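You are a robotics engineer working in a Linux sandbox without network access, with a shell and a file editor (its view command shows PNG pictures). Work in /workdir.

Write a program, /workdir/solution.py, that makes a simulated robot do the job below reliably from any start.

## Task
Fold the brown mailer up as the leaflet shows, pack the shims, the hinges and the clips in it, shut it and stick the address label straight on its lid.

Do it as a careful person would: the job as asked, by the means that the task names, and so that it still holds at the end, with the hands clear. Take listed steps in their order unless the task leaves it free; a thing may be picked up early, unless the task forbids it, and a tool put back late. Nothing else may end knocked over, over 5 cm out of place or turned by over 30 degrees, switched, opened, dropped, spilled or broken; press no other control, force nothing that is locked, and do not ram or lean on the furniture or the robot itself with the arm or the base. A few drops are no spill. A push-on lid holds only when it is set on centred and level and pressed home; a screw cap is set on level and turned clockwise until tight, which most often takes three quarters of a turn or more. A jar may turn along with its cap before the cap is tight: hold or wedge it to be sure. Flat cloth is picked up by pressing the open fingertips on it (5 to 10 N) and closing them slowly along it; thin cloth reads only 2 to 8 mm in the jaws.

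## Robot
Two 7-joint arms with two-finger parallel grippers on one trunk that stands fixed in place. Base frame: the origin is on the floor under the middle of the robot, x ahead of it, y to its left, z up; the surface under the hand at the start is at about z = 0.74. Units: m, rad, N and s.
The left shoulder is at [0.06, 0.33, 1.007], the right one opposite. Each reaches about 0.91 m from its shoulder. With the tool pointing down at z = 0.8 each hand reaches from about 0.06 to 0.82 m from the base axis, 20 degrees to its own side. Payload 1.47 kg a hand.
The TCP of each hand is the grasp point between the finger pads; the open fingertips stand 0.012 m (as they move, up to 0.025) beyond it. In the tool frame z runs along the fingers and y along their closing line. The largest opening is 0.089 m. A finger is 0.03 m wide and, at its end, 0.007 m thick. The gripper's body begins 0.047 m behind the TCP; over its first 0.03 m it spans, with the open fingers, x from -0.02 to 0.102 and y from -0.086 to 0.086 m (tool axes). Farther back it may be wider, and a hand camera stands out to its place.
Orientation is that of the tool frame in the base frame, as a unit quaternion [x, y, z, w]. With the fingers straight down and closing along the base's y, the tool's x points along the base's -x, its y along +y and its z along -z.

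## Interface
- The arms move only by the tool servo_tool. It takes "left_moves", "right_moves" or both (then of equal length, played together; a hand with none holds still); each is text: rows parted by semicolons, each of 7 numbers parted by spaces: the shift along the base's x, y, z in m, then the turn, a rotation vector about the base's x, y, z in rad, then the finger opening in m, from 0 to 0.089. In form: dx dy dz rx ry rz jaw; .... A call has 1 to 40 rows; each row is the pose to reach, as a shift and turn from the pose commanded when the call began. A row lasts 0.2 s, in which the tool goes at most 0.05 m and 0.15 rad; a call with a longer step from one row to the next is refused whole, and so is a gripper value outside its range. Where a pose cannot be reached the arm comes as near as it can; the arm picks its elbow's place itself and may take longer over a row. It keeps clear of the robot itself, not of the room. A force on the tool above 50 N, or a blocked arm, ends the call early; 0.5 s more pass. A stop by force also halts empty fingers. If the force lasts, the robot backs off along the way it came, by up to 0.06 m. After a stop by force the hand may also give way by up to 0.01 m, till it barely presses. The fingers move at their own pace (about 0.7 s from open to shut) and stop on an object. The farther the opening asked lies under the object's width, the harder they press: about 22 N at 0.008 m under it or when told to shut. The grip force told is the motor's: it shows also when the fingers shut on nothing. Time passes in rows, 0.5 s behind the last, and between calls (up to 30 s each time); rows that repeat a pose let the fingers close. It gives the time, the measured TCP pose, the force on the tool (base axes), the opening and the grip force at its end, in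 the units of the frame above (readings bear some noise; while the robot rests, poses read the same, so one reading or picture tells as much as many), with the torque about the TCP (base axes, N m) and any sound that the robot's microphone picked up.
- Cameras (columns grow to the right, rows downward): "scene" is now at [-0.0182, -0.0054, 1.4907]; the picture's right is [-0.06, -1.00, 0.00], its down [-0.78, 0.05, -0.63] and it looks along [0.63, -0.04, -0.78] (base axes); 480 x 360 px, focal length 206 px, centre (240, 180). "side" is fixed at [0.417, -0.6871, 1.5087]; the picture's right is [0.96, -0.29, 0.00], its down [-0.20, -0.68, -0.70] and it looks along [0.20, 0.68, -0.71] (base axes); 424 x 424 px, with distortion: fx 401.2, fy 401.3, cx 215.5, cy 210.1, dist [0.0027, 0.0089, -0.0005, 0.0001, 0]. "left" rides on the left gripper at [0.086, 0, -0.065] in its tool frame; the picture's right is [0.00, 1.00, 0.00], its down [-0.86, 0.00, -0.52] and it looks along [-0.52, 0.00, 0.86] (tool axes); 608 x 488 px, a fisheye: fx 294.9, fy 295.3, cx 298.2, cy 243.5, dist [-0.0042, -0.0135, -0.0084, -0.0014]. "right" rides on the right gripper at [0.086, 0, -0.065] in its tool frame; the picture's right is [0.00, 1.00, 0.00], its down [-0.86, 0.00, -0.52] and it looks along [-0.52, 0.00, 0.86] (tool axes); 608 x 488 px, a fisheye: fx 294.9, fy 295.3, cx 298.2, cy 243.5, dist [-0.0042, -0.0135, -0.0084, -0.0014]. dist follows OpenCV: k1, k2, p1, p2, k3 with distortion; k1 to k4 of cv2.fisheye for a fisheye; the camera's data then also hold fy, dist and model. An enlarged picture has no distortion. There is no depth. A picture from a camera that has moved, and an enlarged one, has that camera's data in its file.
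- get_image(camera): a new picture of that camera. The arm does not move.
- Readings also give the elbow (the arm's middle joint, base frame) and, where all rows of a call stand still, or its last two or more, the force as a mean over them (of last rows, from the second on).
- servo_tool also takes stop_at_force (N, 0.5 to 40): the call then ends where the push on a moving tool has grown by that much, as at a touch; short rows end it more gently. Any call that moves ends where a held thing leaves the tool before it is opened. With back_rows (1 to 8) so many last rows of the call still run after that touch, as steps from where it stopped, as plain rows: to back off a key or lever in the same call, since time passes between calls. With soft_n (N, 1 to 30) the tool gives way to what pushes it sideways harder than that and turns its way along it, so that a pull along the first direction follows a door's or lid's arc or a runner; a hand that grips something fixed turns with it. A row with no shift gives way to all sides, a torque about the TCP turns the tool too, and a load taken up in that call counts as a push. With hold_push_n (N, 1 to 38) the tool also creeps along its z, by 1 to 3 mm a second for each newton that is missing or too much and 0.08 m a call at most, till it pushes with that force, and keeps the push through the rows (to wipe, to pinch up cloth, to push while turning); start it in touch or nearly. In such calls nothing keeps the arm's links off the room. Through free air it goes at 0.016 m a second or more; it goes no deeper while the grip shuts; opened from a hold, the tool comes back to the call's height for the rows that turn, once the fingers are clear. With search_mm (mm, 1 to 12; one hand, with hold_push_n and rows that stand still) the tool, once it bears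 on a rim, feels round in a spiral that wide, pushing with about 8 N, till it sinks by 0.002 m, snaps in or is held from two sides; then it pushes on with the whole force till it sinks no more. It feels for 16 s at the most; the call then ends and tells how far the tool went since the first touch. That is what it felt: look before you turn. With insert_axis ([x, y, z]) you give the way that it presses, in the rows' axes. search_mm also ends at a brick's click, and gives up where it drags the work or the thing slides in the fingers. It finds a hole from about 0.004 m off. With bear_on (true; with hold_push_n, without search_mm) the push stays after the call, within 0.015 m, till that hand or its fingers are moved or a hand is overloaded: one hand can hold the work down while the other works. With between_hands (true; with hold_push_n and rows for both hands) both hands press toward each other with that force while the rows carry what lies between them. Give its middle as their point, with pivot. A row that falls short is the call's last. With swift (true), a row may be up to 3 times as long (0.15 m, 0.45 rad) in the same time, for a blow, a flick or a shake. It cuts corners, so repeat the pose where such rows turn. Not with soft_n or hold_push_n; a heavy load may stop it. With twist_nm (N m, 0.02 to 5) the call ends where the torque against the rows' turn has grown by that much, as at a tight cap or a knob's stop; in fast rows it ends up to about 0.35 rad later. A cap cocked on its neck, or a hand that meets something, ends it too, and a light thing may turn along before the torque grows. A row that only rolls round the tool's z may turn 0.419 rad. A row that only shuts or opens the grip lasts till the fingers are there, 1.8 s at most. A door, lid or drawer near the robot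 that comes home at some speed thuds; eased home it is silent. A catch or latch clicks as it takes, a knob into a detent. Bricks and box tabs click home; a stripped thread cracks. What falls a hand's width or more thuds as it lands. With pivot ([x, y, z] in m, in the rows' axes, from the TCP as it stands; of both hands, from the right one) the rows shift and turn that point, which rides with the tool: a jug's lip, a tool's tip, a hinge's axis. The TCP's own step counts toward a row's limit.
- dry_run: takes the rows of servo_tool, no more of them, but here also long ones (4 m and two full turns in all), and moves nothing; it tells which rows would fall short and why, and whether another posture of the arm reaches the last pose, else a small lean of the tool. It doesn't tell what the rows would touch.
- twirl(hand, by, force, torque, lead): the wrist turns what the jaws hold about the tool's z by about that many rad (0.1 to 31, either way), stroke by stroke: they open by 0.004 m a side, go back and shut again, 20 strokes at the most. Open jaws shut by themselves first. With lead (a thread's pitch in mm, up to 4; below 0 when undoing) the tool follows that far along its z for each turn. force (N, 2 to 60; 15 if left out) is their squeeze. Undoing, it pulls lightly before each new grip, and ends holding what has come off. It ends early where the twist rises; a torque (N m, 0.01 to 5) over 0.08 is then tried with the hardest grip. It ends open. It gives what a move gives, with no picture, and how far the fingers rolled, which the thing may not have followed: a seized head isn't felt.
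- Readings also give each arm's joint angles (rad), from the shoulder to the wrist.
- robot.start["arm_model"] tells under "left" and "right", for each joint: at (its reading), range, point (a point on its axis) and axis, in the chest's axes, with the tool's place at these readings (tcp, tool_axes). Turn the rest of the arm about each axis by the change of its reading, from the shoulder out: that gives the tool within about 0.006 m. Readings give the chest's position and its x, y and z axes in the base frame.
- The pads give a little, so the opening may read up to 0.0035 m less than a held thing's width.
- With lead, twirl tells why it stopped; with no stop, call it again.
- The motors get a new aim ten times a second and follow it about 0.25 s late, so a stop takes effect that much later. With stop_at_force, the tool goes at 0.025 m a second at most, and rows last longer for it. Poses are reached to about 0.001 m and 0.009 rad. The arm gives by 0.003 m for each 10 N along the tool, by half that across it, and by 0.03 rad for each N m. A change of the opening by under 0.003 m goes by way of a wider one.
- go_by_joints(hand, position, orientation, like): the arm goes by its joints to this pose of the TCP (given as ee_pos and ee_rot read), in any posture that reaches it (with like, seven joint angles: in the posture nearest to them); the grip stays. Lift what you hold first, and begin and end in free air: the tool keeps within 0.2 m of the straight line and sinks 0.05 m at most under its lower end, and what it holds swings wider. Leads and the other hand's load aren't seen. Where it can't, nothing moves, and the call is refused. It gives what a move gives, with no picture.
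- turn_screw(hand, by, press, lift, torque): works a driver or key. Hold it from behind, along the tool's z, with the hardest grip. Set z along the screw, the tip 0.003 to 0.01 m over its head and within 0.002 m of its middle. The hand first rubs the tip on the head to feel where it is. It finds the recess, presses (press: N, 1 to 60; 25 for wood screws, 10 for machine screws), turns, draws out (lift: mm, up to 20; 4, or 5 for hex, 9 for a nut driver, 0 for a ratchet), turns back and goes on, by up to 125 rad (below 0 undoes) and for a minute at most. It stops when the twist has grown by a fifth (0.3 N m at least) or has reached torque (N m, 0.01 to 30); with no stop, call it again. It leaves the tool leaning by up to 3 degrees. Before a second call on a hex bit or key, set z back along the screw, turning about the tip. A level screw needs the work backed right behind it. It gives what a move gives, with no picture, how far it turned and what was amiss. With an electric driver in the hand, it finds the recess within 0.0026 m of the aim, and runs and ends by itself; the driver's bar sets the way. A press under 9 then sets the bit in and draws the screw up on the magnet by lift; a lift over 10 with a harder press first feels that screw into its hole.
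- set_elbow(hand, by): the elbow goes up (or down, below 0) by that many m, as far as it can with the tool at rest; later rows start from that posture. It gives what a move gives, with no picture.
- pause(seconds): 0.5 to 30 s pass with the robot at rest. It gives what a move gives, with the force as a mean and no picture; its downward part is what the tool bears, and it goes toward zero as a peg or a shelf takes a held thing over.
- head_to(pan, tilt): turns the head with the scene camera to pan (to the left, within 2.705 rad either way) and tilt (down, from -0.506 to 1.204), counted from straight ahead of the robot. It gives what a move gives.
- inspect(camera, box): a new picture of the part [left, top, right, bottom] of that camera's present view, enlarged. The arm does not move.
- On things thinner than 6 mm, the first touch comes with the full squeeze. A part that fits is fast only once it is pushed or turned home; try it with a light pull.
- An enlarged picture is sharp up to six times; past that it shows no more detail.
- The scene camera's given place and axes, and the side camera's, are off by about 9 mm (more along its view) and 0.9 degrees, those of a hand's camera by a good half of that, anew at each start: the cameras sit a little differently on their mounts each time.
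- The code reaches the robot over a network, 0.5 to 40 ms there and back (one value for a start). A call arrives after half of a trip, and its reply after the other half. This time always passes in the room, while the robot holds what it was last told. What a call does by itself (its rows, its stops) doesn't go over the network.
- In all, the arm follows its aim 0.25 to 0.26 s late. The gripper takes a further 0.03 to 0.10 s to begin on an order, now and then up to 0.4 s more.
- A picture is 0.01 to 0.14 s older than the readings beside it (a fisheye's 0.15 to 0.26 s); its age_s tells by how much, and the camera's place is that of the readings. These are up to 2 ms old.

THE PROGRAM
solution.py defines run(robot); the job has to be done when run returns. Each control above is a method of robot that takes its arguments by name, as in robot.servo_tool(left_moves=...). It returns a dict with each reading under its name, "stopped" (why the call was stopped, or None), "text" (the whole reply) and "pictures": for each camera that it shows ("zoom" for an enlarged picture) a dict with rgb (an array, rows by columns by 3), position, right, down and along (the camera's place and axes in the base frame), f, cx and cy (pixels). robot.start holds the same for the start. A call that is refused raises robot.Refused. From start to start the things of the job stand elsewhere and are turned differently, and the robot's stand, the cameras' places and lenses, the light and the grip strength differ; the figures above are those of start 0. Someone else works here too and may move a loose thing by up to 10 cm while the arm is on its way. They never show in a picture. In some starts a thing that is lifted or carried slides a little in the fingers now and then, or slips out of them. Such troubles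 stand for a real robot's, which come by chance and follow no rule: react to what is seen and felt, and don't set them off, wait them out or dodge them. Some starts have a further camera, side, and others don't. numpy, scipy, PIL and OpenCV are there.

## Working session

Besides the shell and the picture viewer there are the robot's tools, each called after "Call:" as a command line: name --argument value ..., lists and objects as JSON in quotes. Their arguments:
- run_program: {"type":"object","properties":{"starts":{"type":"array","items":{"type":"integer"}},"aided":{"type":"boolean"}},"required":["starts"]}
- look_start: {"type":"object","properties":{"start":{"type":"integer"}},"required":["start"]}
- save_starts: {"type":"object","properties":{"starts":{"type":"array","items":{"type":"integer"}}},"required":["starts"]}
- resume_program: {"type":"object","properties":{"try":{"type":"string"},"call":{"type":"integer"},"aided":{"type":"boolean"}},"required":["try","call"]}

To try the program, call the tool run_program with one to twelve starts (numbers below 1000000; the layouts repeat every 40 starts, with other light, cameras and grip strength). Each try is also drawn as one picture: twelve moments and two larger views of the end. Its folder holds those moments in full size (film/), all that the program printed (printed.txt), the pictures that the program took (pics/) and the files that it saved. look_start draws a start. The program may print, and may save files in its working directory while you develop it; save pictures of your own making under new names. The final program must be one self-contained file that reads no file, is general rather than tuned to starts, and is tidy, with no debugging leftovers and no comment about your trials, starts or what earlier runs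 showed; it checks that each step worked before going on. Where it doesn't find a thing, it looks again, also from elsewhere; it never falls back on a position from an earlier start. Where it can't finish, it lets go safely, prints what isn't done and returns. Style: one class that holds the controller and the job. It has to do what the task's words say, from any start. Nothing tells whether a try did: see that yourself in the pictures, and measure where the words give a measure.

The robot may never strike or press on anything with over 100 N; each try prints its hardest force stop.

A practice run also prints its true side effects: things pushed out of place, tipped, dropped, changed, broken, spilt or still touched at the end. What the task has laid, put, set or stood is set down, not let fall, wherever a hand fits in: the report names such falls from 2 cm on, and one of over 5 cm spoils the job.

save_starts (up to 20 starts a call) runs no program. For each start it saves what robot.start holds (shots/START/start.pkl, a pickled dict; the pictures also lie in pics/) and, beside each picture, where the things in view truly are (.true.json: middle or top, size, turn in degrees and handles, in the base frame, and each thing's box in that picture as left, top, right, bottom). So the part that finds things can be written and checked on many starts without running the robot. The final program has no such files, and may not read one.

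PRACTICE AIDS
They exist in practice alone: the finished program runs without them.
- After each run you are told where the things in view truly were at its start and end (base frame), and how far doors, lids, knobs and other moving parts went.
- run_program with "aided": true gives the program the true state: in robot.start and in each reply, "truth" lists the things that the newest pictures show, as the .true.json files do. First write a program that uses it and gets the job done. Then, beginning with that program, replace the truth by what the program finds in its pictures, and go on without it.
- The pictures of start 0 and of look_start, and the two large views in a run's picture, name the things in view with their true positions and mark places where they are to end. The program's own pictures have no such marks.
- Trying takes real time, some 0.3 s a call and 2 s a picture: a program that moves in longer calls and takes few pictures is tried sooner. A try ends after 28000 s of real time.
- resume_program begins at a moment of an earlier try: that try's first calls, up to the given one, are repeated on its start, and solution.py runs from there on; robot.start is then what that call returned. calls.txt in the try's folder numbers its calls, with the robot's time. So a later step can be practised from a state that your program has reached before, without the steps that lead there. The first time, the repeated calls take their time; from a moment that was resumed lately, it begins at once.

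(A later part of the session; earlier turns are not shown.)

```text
truly, at the start (base frame, m): brown mailer middle [0.472, 0.008, 0.741], turned -87.0 degrees; shims middle [0.44, 0.359, 0.748], turned -11.0 degrees; brown mailer inside top [0.476, 0.009, 0.743], turned -87.0 degrees; hinges middle [0.766, 0.353, 0.748], turned 0.0 degrees; clips middle [0.625, 0.336, 0.748], turned -27.0 degrees; address label middle [0.536, -0.357, 0.815], turned -79.0 degrees; brown mailer right outer wall middle [0.479, -0.126, 0.741], turned to -0.0 degrees (shut 90.0, open 0.0); brown mailer right back ear middle [0.568, -0.107, 0.741], turned to 0.0 degrees (shut 90.0, open 0.0); brown mailer right wall top middle [0.481, -0.165, 0.741], turned to 0.0 degrees (shut 90.0, open 0.0); brown mailer right front ear middle [0.388, -0.116, 0.741], turned to -0.0 degrees (shut 90.0, open 0.0); brown mailer back wall middle [0.564, 0.013, 0.741], turned to -0.0 degrees (shut 90.0, open 0.0); brown mailer right inner wall middle [0.483, -0.204, 0.741], turned to 0.0 degrees (shut 90.0, open 0.0); brown mailer front wall middle [0.381, 0.004, 0.741], turned to 0.0 degrees (shut 90.0, open 0.0); brown mailer right lid wing middle [0.658, -0.096, 0.741], turned to 0.0 degrees (shut 90.0, open 0.0); brown mailer lid middle [0.653, 0.017, 0.741], turned to -0.0 degrees (shut 90.0, open 0.0); brown mailer left inner wall middle [0.462, 0.221, 0.741], turned to 0.0 degrees (shut 90.0, open 0.0)
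truly, at the end (base frame, m): brown mailer middle [0.571, 0.052, 0.741], turned -78.0 degrees; shims middle [0.573, 0.052, 0.751], turned -77.0 degrees; brown mailer inside top [0.575, 0.052, 0.743], turned -78.0 degrees; hinges middle [0.574, 0.055, 0.767], turned -78.0 degrees; clips middle [0.573, 0.055, 0.783], turned -78.0 degrees; address label middle [0.578, 0.032, 0.813], turned -78.0 degrees; brown mailer left wall top middle [0.551, 0.145, 0.813], turned to 90.4 degrees (shut 90.0, open 0.0); brown mailer left outer wall middle [0.55, 0.148, 0.778], turned to 89.6 degrees (shut 90.0, open 0.0); brown mailer left lid wing middle [0.556, 0.138, 0.785], turned to 89.2 degrees (shut 90.0, open 0.0); brown mailer left inner wall middle [0.552, 0.141, 0.778], turned to 89.0 degrees (shut 90.0, open 0.0); brown mailer left back ear middle [0.581, 0.151, 0.776], turned to 89.5 degrees (shut 90.0, open 0.0); brown mailer left front ear middle [0.521, 0.138, 0.776], turned to 89.5 degrees (shut 90.0, open 0.0); brown mailer lid middle [0.573, 0.052, 0.811], turned to 92.8 degrees (shut 90.0, open 0.0); brown mailer back wall middle [0.625, 0.063, 0.778], turned to 89.6 degrees (shut 90.0, open 0.0); brown mailer tuck flap middle [0.52, 0.041, 0.776], turned to 86.7 degrees (shut 90.0, open 0.0); brown mailer front wall middle [0.516, 0.04, 0.777], turned to 89.2 degrees (shut 90.0, open 0.0)
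truly, parts that move: brown mailer right outer wall turns from 90 (shut) to 0 (open) degrees: -0 at the start, -0 to 90.2 on the way, 89.6 at the end; brown mailer right back ear turns from 90 (shut) to 0 (open) degrees: 0 at the start, -14.6 to 161.6 on the way, 89.5 at the end; brown mailer right wall top turns from 90 (shut) to 0 (open) degrees: 0 at the start, -0.5 to 93.6 on the way, 88.7 at the end; brown mailer right front ear turns from 90 (shut) to 0 (open) degrees: -0 at the start, -27.9 to 171.3 on the way, 89.5 at the end; brown mailer back wall turns from 90 (shut) to 0 (open) degrees: -0 at the start, -0 to 145.5 on the way, 89.6 at the end; brown mailer right inner wall turns from 90 (shut) to 0 (open) degrees: 0 at the start, -0.3 to 109.8 on the way, 90.7 at the end; brown mailer front wall turns from 90 (shut) to 0 (open) degrees: 0 at the start, 0 to 149.9 on the way, 89.2 at the end; brown mailer right lid wing turns from 90 (shut) to 0 (open) degrees: 0 at the start, 0 to 172 on the way, 92 at the end
The mailer is folded, packed, shut and labelled.

start 115: the program ran to its end; ended at 707 s after 478 calls; force stops 0; side effects: none; picture: runs/103_start115/film.png
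truly, at the start (base frame, m): brown mailer middle [0.453, -0.132, 0.741], turned -108.0 degrees; shims middle [0.509, 0.185, 0.748], turned 56.0 degrees; brown mailer inside top [0.457, -0.133, 0.743], turned -108.0 degrees; hinges middle [0.761, 0.027, 0.748], turned -170.0 degrees; clips middle [0.627, 0.085, 0.748], turned 72.0 degrees; address label middle [0.554, -0.652, 0.815], turned -96.0 degrees; brown mailer left front ear middle [0.404, 0.009, 0.741], turned to -0.0 degrees (shut 90.0, open 0.0); brown mailer left outer wall middle [0.494, -0.004, 0.741], turned to -0.0 degrees (shut 90.0, open 0.0); brown mailer left wall top middle [0.506, 0.034, 0.741], turned to 0.0 degrees (shut 90.0, open 0.0); brown mailer left inner wall middle [0.518, 0.07, 0.741], turned to 0.0 degrees (shut 90.0, open 0.0); brown mailer front wall middle [0.366, -0.104, 0.741], turned to 0.0 degrees (shut 90.0, open 0.0); brown mailer right wall top middle [0.4, -0.298, 0.741], turned to 0.0 degrees (shut 90.0, open 0.0); brown mailer right outer wall middle [0.412, -0.26, 0.741], turned to -0.0 degrees (shut 90.0, open 0.0); brown mailer right inner wall middle [0.388, -0.334, 0.741], turned to 0.0 degrees (shut 90.0, open 0.0); brown mailer right front ear middle [0.331, -0.219, 0.741], turned to -0.0 degrees (shut 90.0, open 0.0); brown mailer right back ear middle [0.503, -0.274, 0.741], turned to 0.0 degrees (shut 90.0, open 0.0)
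truly, at the end (base frame, m): brown mailer middle [0.572, -0.075, 0.741], turned -96.0 degrees; shims middle [0.579, -0.08, 0.751], turned 84.0 degrees; brown mailer inside top [0.576, -0.076, 0.743], turned -96.0 degrees; hinges middle [0.576, -0.078, 0.767], turned 84.0 degrees; clips middle [0.576, -0.077, 0.783], turned 83.0 degrees; address label middle [0.574, -0.097, 0.813], turned -96.0 degrees; brown mailer left wall top middle [0.583, 0.019, 0.814], turned to 87.9 degrees (shut 90.0, open 0.0); brown mailer left outer wall middle [0.583, 0.022, 0.778], turned to 89.6 degrees (shut 90.0, open 0.0); brown mailer left lid wing middle [0.584, 0.011, 0.785], turned to 89.2 degrees (shut 90.0, open 0.0); brown mailer left inner wall middle [0.582, 0.015, 0.778], turned to 91.5 degrees (shut 90.0, open 0.0); brown mailer left back ear middle [0.613, 0.016, 0.776], turned to 89.5 degrees (shut 90.0, open 0.0); brown mailer left front ear middle [0.552, 0.023, 0.776], turned to 89.5 degrees (shut 90.0, open 0.0); brown mailer lid middle [0.573, -0.076, 0.811], turned to 91.7 degrees (shut 90.0, open 0.0); brown mailer back wall middle [0.627, -0.082, 0.778], turned to 90.8 degrees (shut 90.0, open 0.0); brown mailer tuck flap middle [0.52, -0.07, 0.776], turned to 88.0 degrees (shut 90.0, open 0.0); brown mailer front wall middle [0.517, -0.069, 0.777], turned to 89.2 degrees (shut 90.0, open 0.0)
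truly, parts that move: brown mailer left front ear turns from 90 (shut) to 0 (open) degrees: -0 at the start, -16.3 to 165 on the way, 89.5 at the end; brown mailer left outer wall turns from 90 (shut) to 0 (open) degrees: -0 at the start, -0 to 90.3 on the way, 89.6 at the end; brown mailer left wall top turns from 90 (shut) to 0 (open) degrees: 0 at the start, -0.5 to 98.1 on the way, 87.9 at the end; brown mailer left inner wall turns from 90 (shut) to 0 (open) degrees: 0 at the start, -0.3 to 109.6 on the way, 91.5 at the end; brown mailer front wall turns from 90 (shut) to 0 (open) degrees: 0 at the start, 0 to 152.1 on the way, 89.2 at the end; brown mailer right wall top turns from 90 (shut) to 0 (open) degrees: 0 at the start, -0.5 to 98.2 on the way, 88.8 at the end; brown mailer right outer wall turns from 90 (shut) to 0 (open) degrees: -0 at the start, -0 to 90.3 on the way, 89.6 at the end; brown mailer right inner wall turns from 90 (shut) to 0 (open) degrees: 0 at the start, -0.4 to 109.3 on the way, 90.6 at the end
The mailer is folded, packed, shut and labelled.

start 118: the program ran to its end; ended at 619 s after 409 calls; force stops 0; side effects: none; picture: runs/103_start118/film.png
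truly, at the start (base frame, m): brown mailer middle [0.526, -0.04, 0.741], turned -42.0 degrees; shims middle [0.52, 0.429, 0.748], turned -48.0 degrees; brown mailer inside top [0.529, -0.037, 0.743], turned -42.0 degrees; hinges middle [0.808, 0.238, 0.748], turned 78.0 degrees; clips middle [0.707, 0.327, 0.748], turned -107.0 degrees; address label middle [0.501, -0.403, 0.815], turned -89.0 degrees; brown mailer front wall middle [0.465, -0.108, 0.741], turned to 0.0 degrees (shut 90.0, open 0.0); brown mailer right front ear middle [0.555, -0.187, 0.741], turned to -0.0 degrees (shut 90.0, open 0.0); brown mailer right outer wall middle [0.626, -0.13, 0.741], turned to -0.0 degrees (shut 90.0, open 0.0); brown mailer back wall middle [0.587, 0.028, 0.741], turned to -0.0 degrees (shut 90.0, open 0.0); brown mailer left front ear middle [0.377, -0.027, 0.741], turned to -0.0 degrees (shut 90.0, open 0.0); brown mailer right wall top middle [0.655, -0.156, 0.741], turned to 0.0 degrees (shut 90.0, open 0.0); brown mailer left outer wall middle [0.426, 0.05, 0.741], turned to -0.0 degrees (shut 90.0, open 0.0); brown mailer right back ear middle [0.675, -0.053, 0.741], turned to 0.0 degrees (shut 90.0, open 0.0); brown mailer left inner wall middle [0.368, 0.102, 0.741], turned to -0.0 degrees (shut 90.0, open 0.0); brown mailer right inner wall middle [0.684, -0.182, 0.741], turned to 0.0 degrees (shut 90.0, open 0.0)
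truly, at the end (base frame, m): brown mailer middle [0.572, -0.006, 0.741], turned -96.0 degrees; shims middle [0.576, -0.007, 0.751], turned -97.0 degrees; brown mailer inside top [0.576, -0.006, 0.743], turned -96.0 degrees; hinges middle [0.577, -0.006, 0.767], turned 83.0 degrees; clips middle [0.575, -0.007, 0.783], turned -96.0 degrees; address label middle [0.574, -0.027, 0.813], turned -96.0 degrees; brown mailer left wall top middle [0.583, 0.089, 0.814], turned to 82.8 degrees (shut 90.0, open 0.0); brown mailer left outer wall middle [0.583, 0.092, 0.778], turned to 89.7 degrees (shut 90.0, open 0.0); brown mailer left lid wing middle [0.584, 0.081, 0.785], turned to 89.2 degrees (shut 90.0, open 0.0); brown mailer left inner wall middle [0.582, 0.085, 0.779], turned to 96.6 degrees (shut 90.0, open 0.0); brown mailer left back ear middle [0.613, 0.085, 0.776], turned to 89.5 degrees (shut 90.0, open 0.0); brown mailer left front ear middle [0.551, 0.092, 0.776], turned to 89.5 degrees (shut 90.0, open 0.0); brown mailer lid middle [0.573, -0.006, 0.811], turned to 91.9 degrees (shut 90.0, open 0.0); brown mailer back wall middle [0.627, -0.012, 0.778], turned to 90.5 degrees (shut 90.0, open 0.0); brown mailer tuck flap middle [0.52, 0.0, 0.776], turned to 87.7 degrees (shut 90.0, open 0.0); brown mailer front wall middle [0.516, 0.0, 0.777], turned to 89.2 degrees (shut 90.0, open 0.0)
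truly, parts that move: brown mailer front wall turns from 90 (shut) to 0 (open) degrees: 0 at the start, -0.1 to 150.8 on the way, 89.2 at the end; brown mailer right front ear turns from 90 (shut) to 0 (open) degrees: -0 at the start, -29.7 to 171 on the way, 89.5 at the end; brown mailer right outer wall turns from 90 (shut) to 0 (open) degrees: -0 at the start, -0 to 90.3 on the way, 89.6 at the end; brown mailer back wall turns from 90 (shut) to 0 (open) degrees: -0 at the start, -0 to 147.9 on the way, 90.5 at the end; brown mailer left front ear turns from 90 (shut) to 0 (open) degrees: -0 at the start, -13 to 171.8 on the way, 89.5 at the end; brown mailer right wall top turns from 90 (shut) to 0 (open) degrees: 0 at the start, -0.4 to 89.7 on the way, 86.6 at the end; brown mailer left outer wall turns from 90 (shut) to 0 (open) degrees: -0 at the start, -0 to 90.3 on the way, 89.7 at the end; brown mailer right back ear turns from 90 (shut) to 0 (open) degrees: 0 at the start, -22.5 to 164.2 on the way, 89.5 at the end
The mailer is folded, packed, shut and labelled.

start 119: the program ran to its end; ended at 679 s after 440 calls; force stops 0; side effects: none; picture: runs/103_start119/film.png
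truly, at the start (base frame, m): brown mailer middle [0.501, -0.113, 0.741], turned -60.0 degrees; shims middle [0.502, 0.351, 0.748], turned 96.0 degrees; brown mailer inside top [0.505, -0.111, 0.743], turned -60.0 degrees; hinges middle [0.663, 0.347, 0.748], turned 161.0 degrees; clips middle [0.566, 0.189, 0.748], turned -101.0 degrees; address label middle [0.442, -0.398, 0.815], turned -60.0 degrees; brown mailer right front ear middle [0.484, -0.262, 0.741], turned to -0.0 degrees (shut 90.0, open 0.0); label feeder middle [0.483, -0.374, 0.777], turned -60.0 degrees; brown mailer right outer wall middle [0.569, -0.23, 0.741], turned to -0.0 degrees (shut 90.0, open 0.0); brown mailer right wall top middle [0.589, -0.264, 0.741], turned to 0.0 degrees (shut 90.0, open 0.0); brown mailer front wall middle [0.422, -0.159, 0.741], turned to 0.0 degrees (shut 90.0, open 0.0); brown mailer right inner wall middle [0.608, -0.297, 0.741], turned to 0.0 degrees (shut 90.0, open 0.0); brown mailer right back ear middle [0.639, -0.171, 0.741], turned to 0.0 degrees (shut 90.0, open 0.0); brown mailer back wall middle [0.58, -0.067, 0.741], turned to -0.0 degrees (shut 90.0, open 0.0); brown mailer left inner wall middle [0.394, 0.07, 0.741], turned to 0.0 degrees (shut 90.0, open 0.0); brown mailer left front ear middle [0.363, -0.056, 0.741], turned to -0.0 degrees (shut 90.0, open 0.0)
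truly, at the end (base frame, m): brown mailer middle [0.57, 0.065, 0.741], turned -76.0 degrees; shims middle [0.574, 0.067, 0.751], turned 103.0 degrees; brown mailer inside top [0.574, 0.066, 0.743], turned -76.0 degrees; hinges middle [0.573, 0.066, 0.767], turned 104.0 degrees; clips middle [0.573, 0.066, 0.783], turned -77.0 degrees; address label middle [0.576, 0.043, 0.813], turned -78.0 degrees; brown mailer left wall top middle [0.547, 0.158, 0.814], turned to 88.9 degrees (shut 90.0, open 0.0); brown mailer left outer wall middle [0.547, 0.161, 0.778], turned to 89.6 degrees (shut 90.0, open 0.0); brown mailer left lid wing middle [0.552, 0.151, 0.785], turned to 89.2 degrees (shut 90.0, open 0.0); brown mailer left inner wall middle [0.548, 0.154, 0.778], turned to 90.5 degrees (shut 90.0, open 0.0); brown mailer left front ear middle [0.517, 0.15, 0.776], turned to 89.5 degrees (shut 90.0, open 0.0); brown mailer left back ear middle [0.577, 0.165, 0.776], turned to 89.5 degrees (shut 90.0, open 0.0); brown mailer lid middle [0.571, 0.065, 0.811], turned to 91.8 degrees (shut 90.0, open 0.0); brown mailer back wall middle [0.623, 0.078, 0.778], turned to 90.6 degrees (shut 90.0, open 0.0); brown mailer front wall middle [0.515, 0.052, 0.777], turned to 89.2 degrees (shut 90.0, open 0.0); brown mailer tuck flap middle [0.519, 0.053, 0.776], turned to 87.8 degrees (shut 90.0, open 0.0)
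truly, parts that move: brown mailer right front ear turns from 90 (shut) to 0 (open) degrees: -0 at the start, -29.2 to 171 on the way, 89.5 at the end; brown mailer right outer wall turns from 90 (shut) to 0 (open) degrees: -0 at the start, -0 to 90.3 on the way, 89.6 at the end; brown mailer right wall top turns from 90 (shut) to 0 (open) degrees: 0 at the start, -0.5 to 98.1 on the way, 88.5 at the end; brown mailer front wall turns from 90 (shut) to 0 (open) degrees: 0 at the start, 0 to 150.7 on the way, 89.2 at the end; brown mailer right inner wall turns from 90 (shut) to 0 (open) degrees: 0 at the start, -0.4 to 110.2 on the way, 90.9 at the end; brown mailer right back ear turns from 90 (shut) to 0 (open) degrees: 0 at the start, -22.7 to 163.1 on the way, 89.5 at the end; brown mailer back wall turns from 90 (shut) to 0 (open) degrees: -0 at the start, -0 to 148 on the way, 90.6 at the end; brown mailer left inner wall turns from 90 (shut) to 0 (open) degrees: 0 at the start, 0 to 109.6 on the way, 90.5 at the end
The mailer is folded, packed, shut and labelled.
```

```bash
cd /workdir; cmp solution.py tidy_v1.py && echo same; ls runs | tail -20; ls runs/103_start101; cat runs/103_start101/printed.txt | tail -30
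```

```text
same
101_start8
101_start9
102_start12
102_start26
102_start28
102_start3
102_start39
102_start7
103_start100
103_start101
103_start103
103_start104
103_start106
103_start110
103_start112
103_start113
103_start114
103_start115
103_start118
103_start119
calls.txt
film
film.png
pics
printed.txt
solution.py
The mailer is folded, packed, shut and labelled.
```

```bash
cd /workdir; grep -n -i -E "force|stop" runs/103_start101/calls.txt | cut -c1-260 | head -60; wc -l runs/103_start*/calls.txt
```

```text
   514 runs/103_start100/calls.txt
   415 runs/103_start101/calls.txt
   465 runs/103_start103/calls.txt
   422 runs/103_start104/calls.txt
   453 runs/103_start106/calls.txt
   394 runs/103_start110/calls.txt
   425 runs/103_start112/calls.txt
   424 runs/103_start113/calls.txt
   414 runs/103_start114/calls.txt
   478 runs/103_start115/calls.txt
   408 runs/103_start118/calls.txt
   440 runs/103_start119/calls.txt
  5252 total
```

```bash
cd /workdir; head -20 runs/103_start101/calls.txt | cut -c1-200; wc -l solution.py
```

```text
1 1.1 s head_to
2 4.2 s go_by_joints
3 7.4 s go_by_joints
4 8.4 s pause
5 8.4 s get_image
6 8.7 s inspect
7 8.9 s inspect
8 12.8 s servo_tool
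9 13.8 s pause
10 13.8 s get_image
11 14.9 s pause
12 14.9 s get_image
13 19.1 s servo_tool
14 20.1 s pause
15 20.1 s get_image
16 21.2 s pause
17 21.2 s get_image
18 24.4 s servo_tool
19 25.4 s pause
20 25.4 s get_image
1271 solution.py
```

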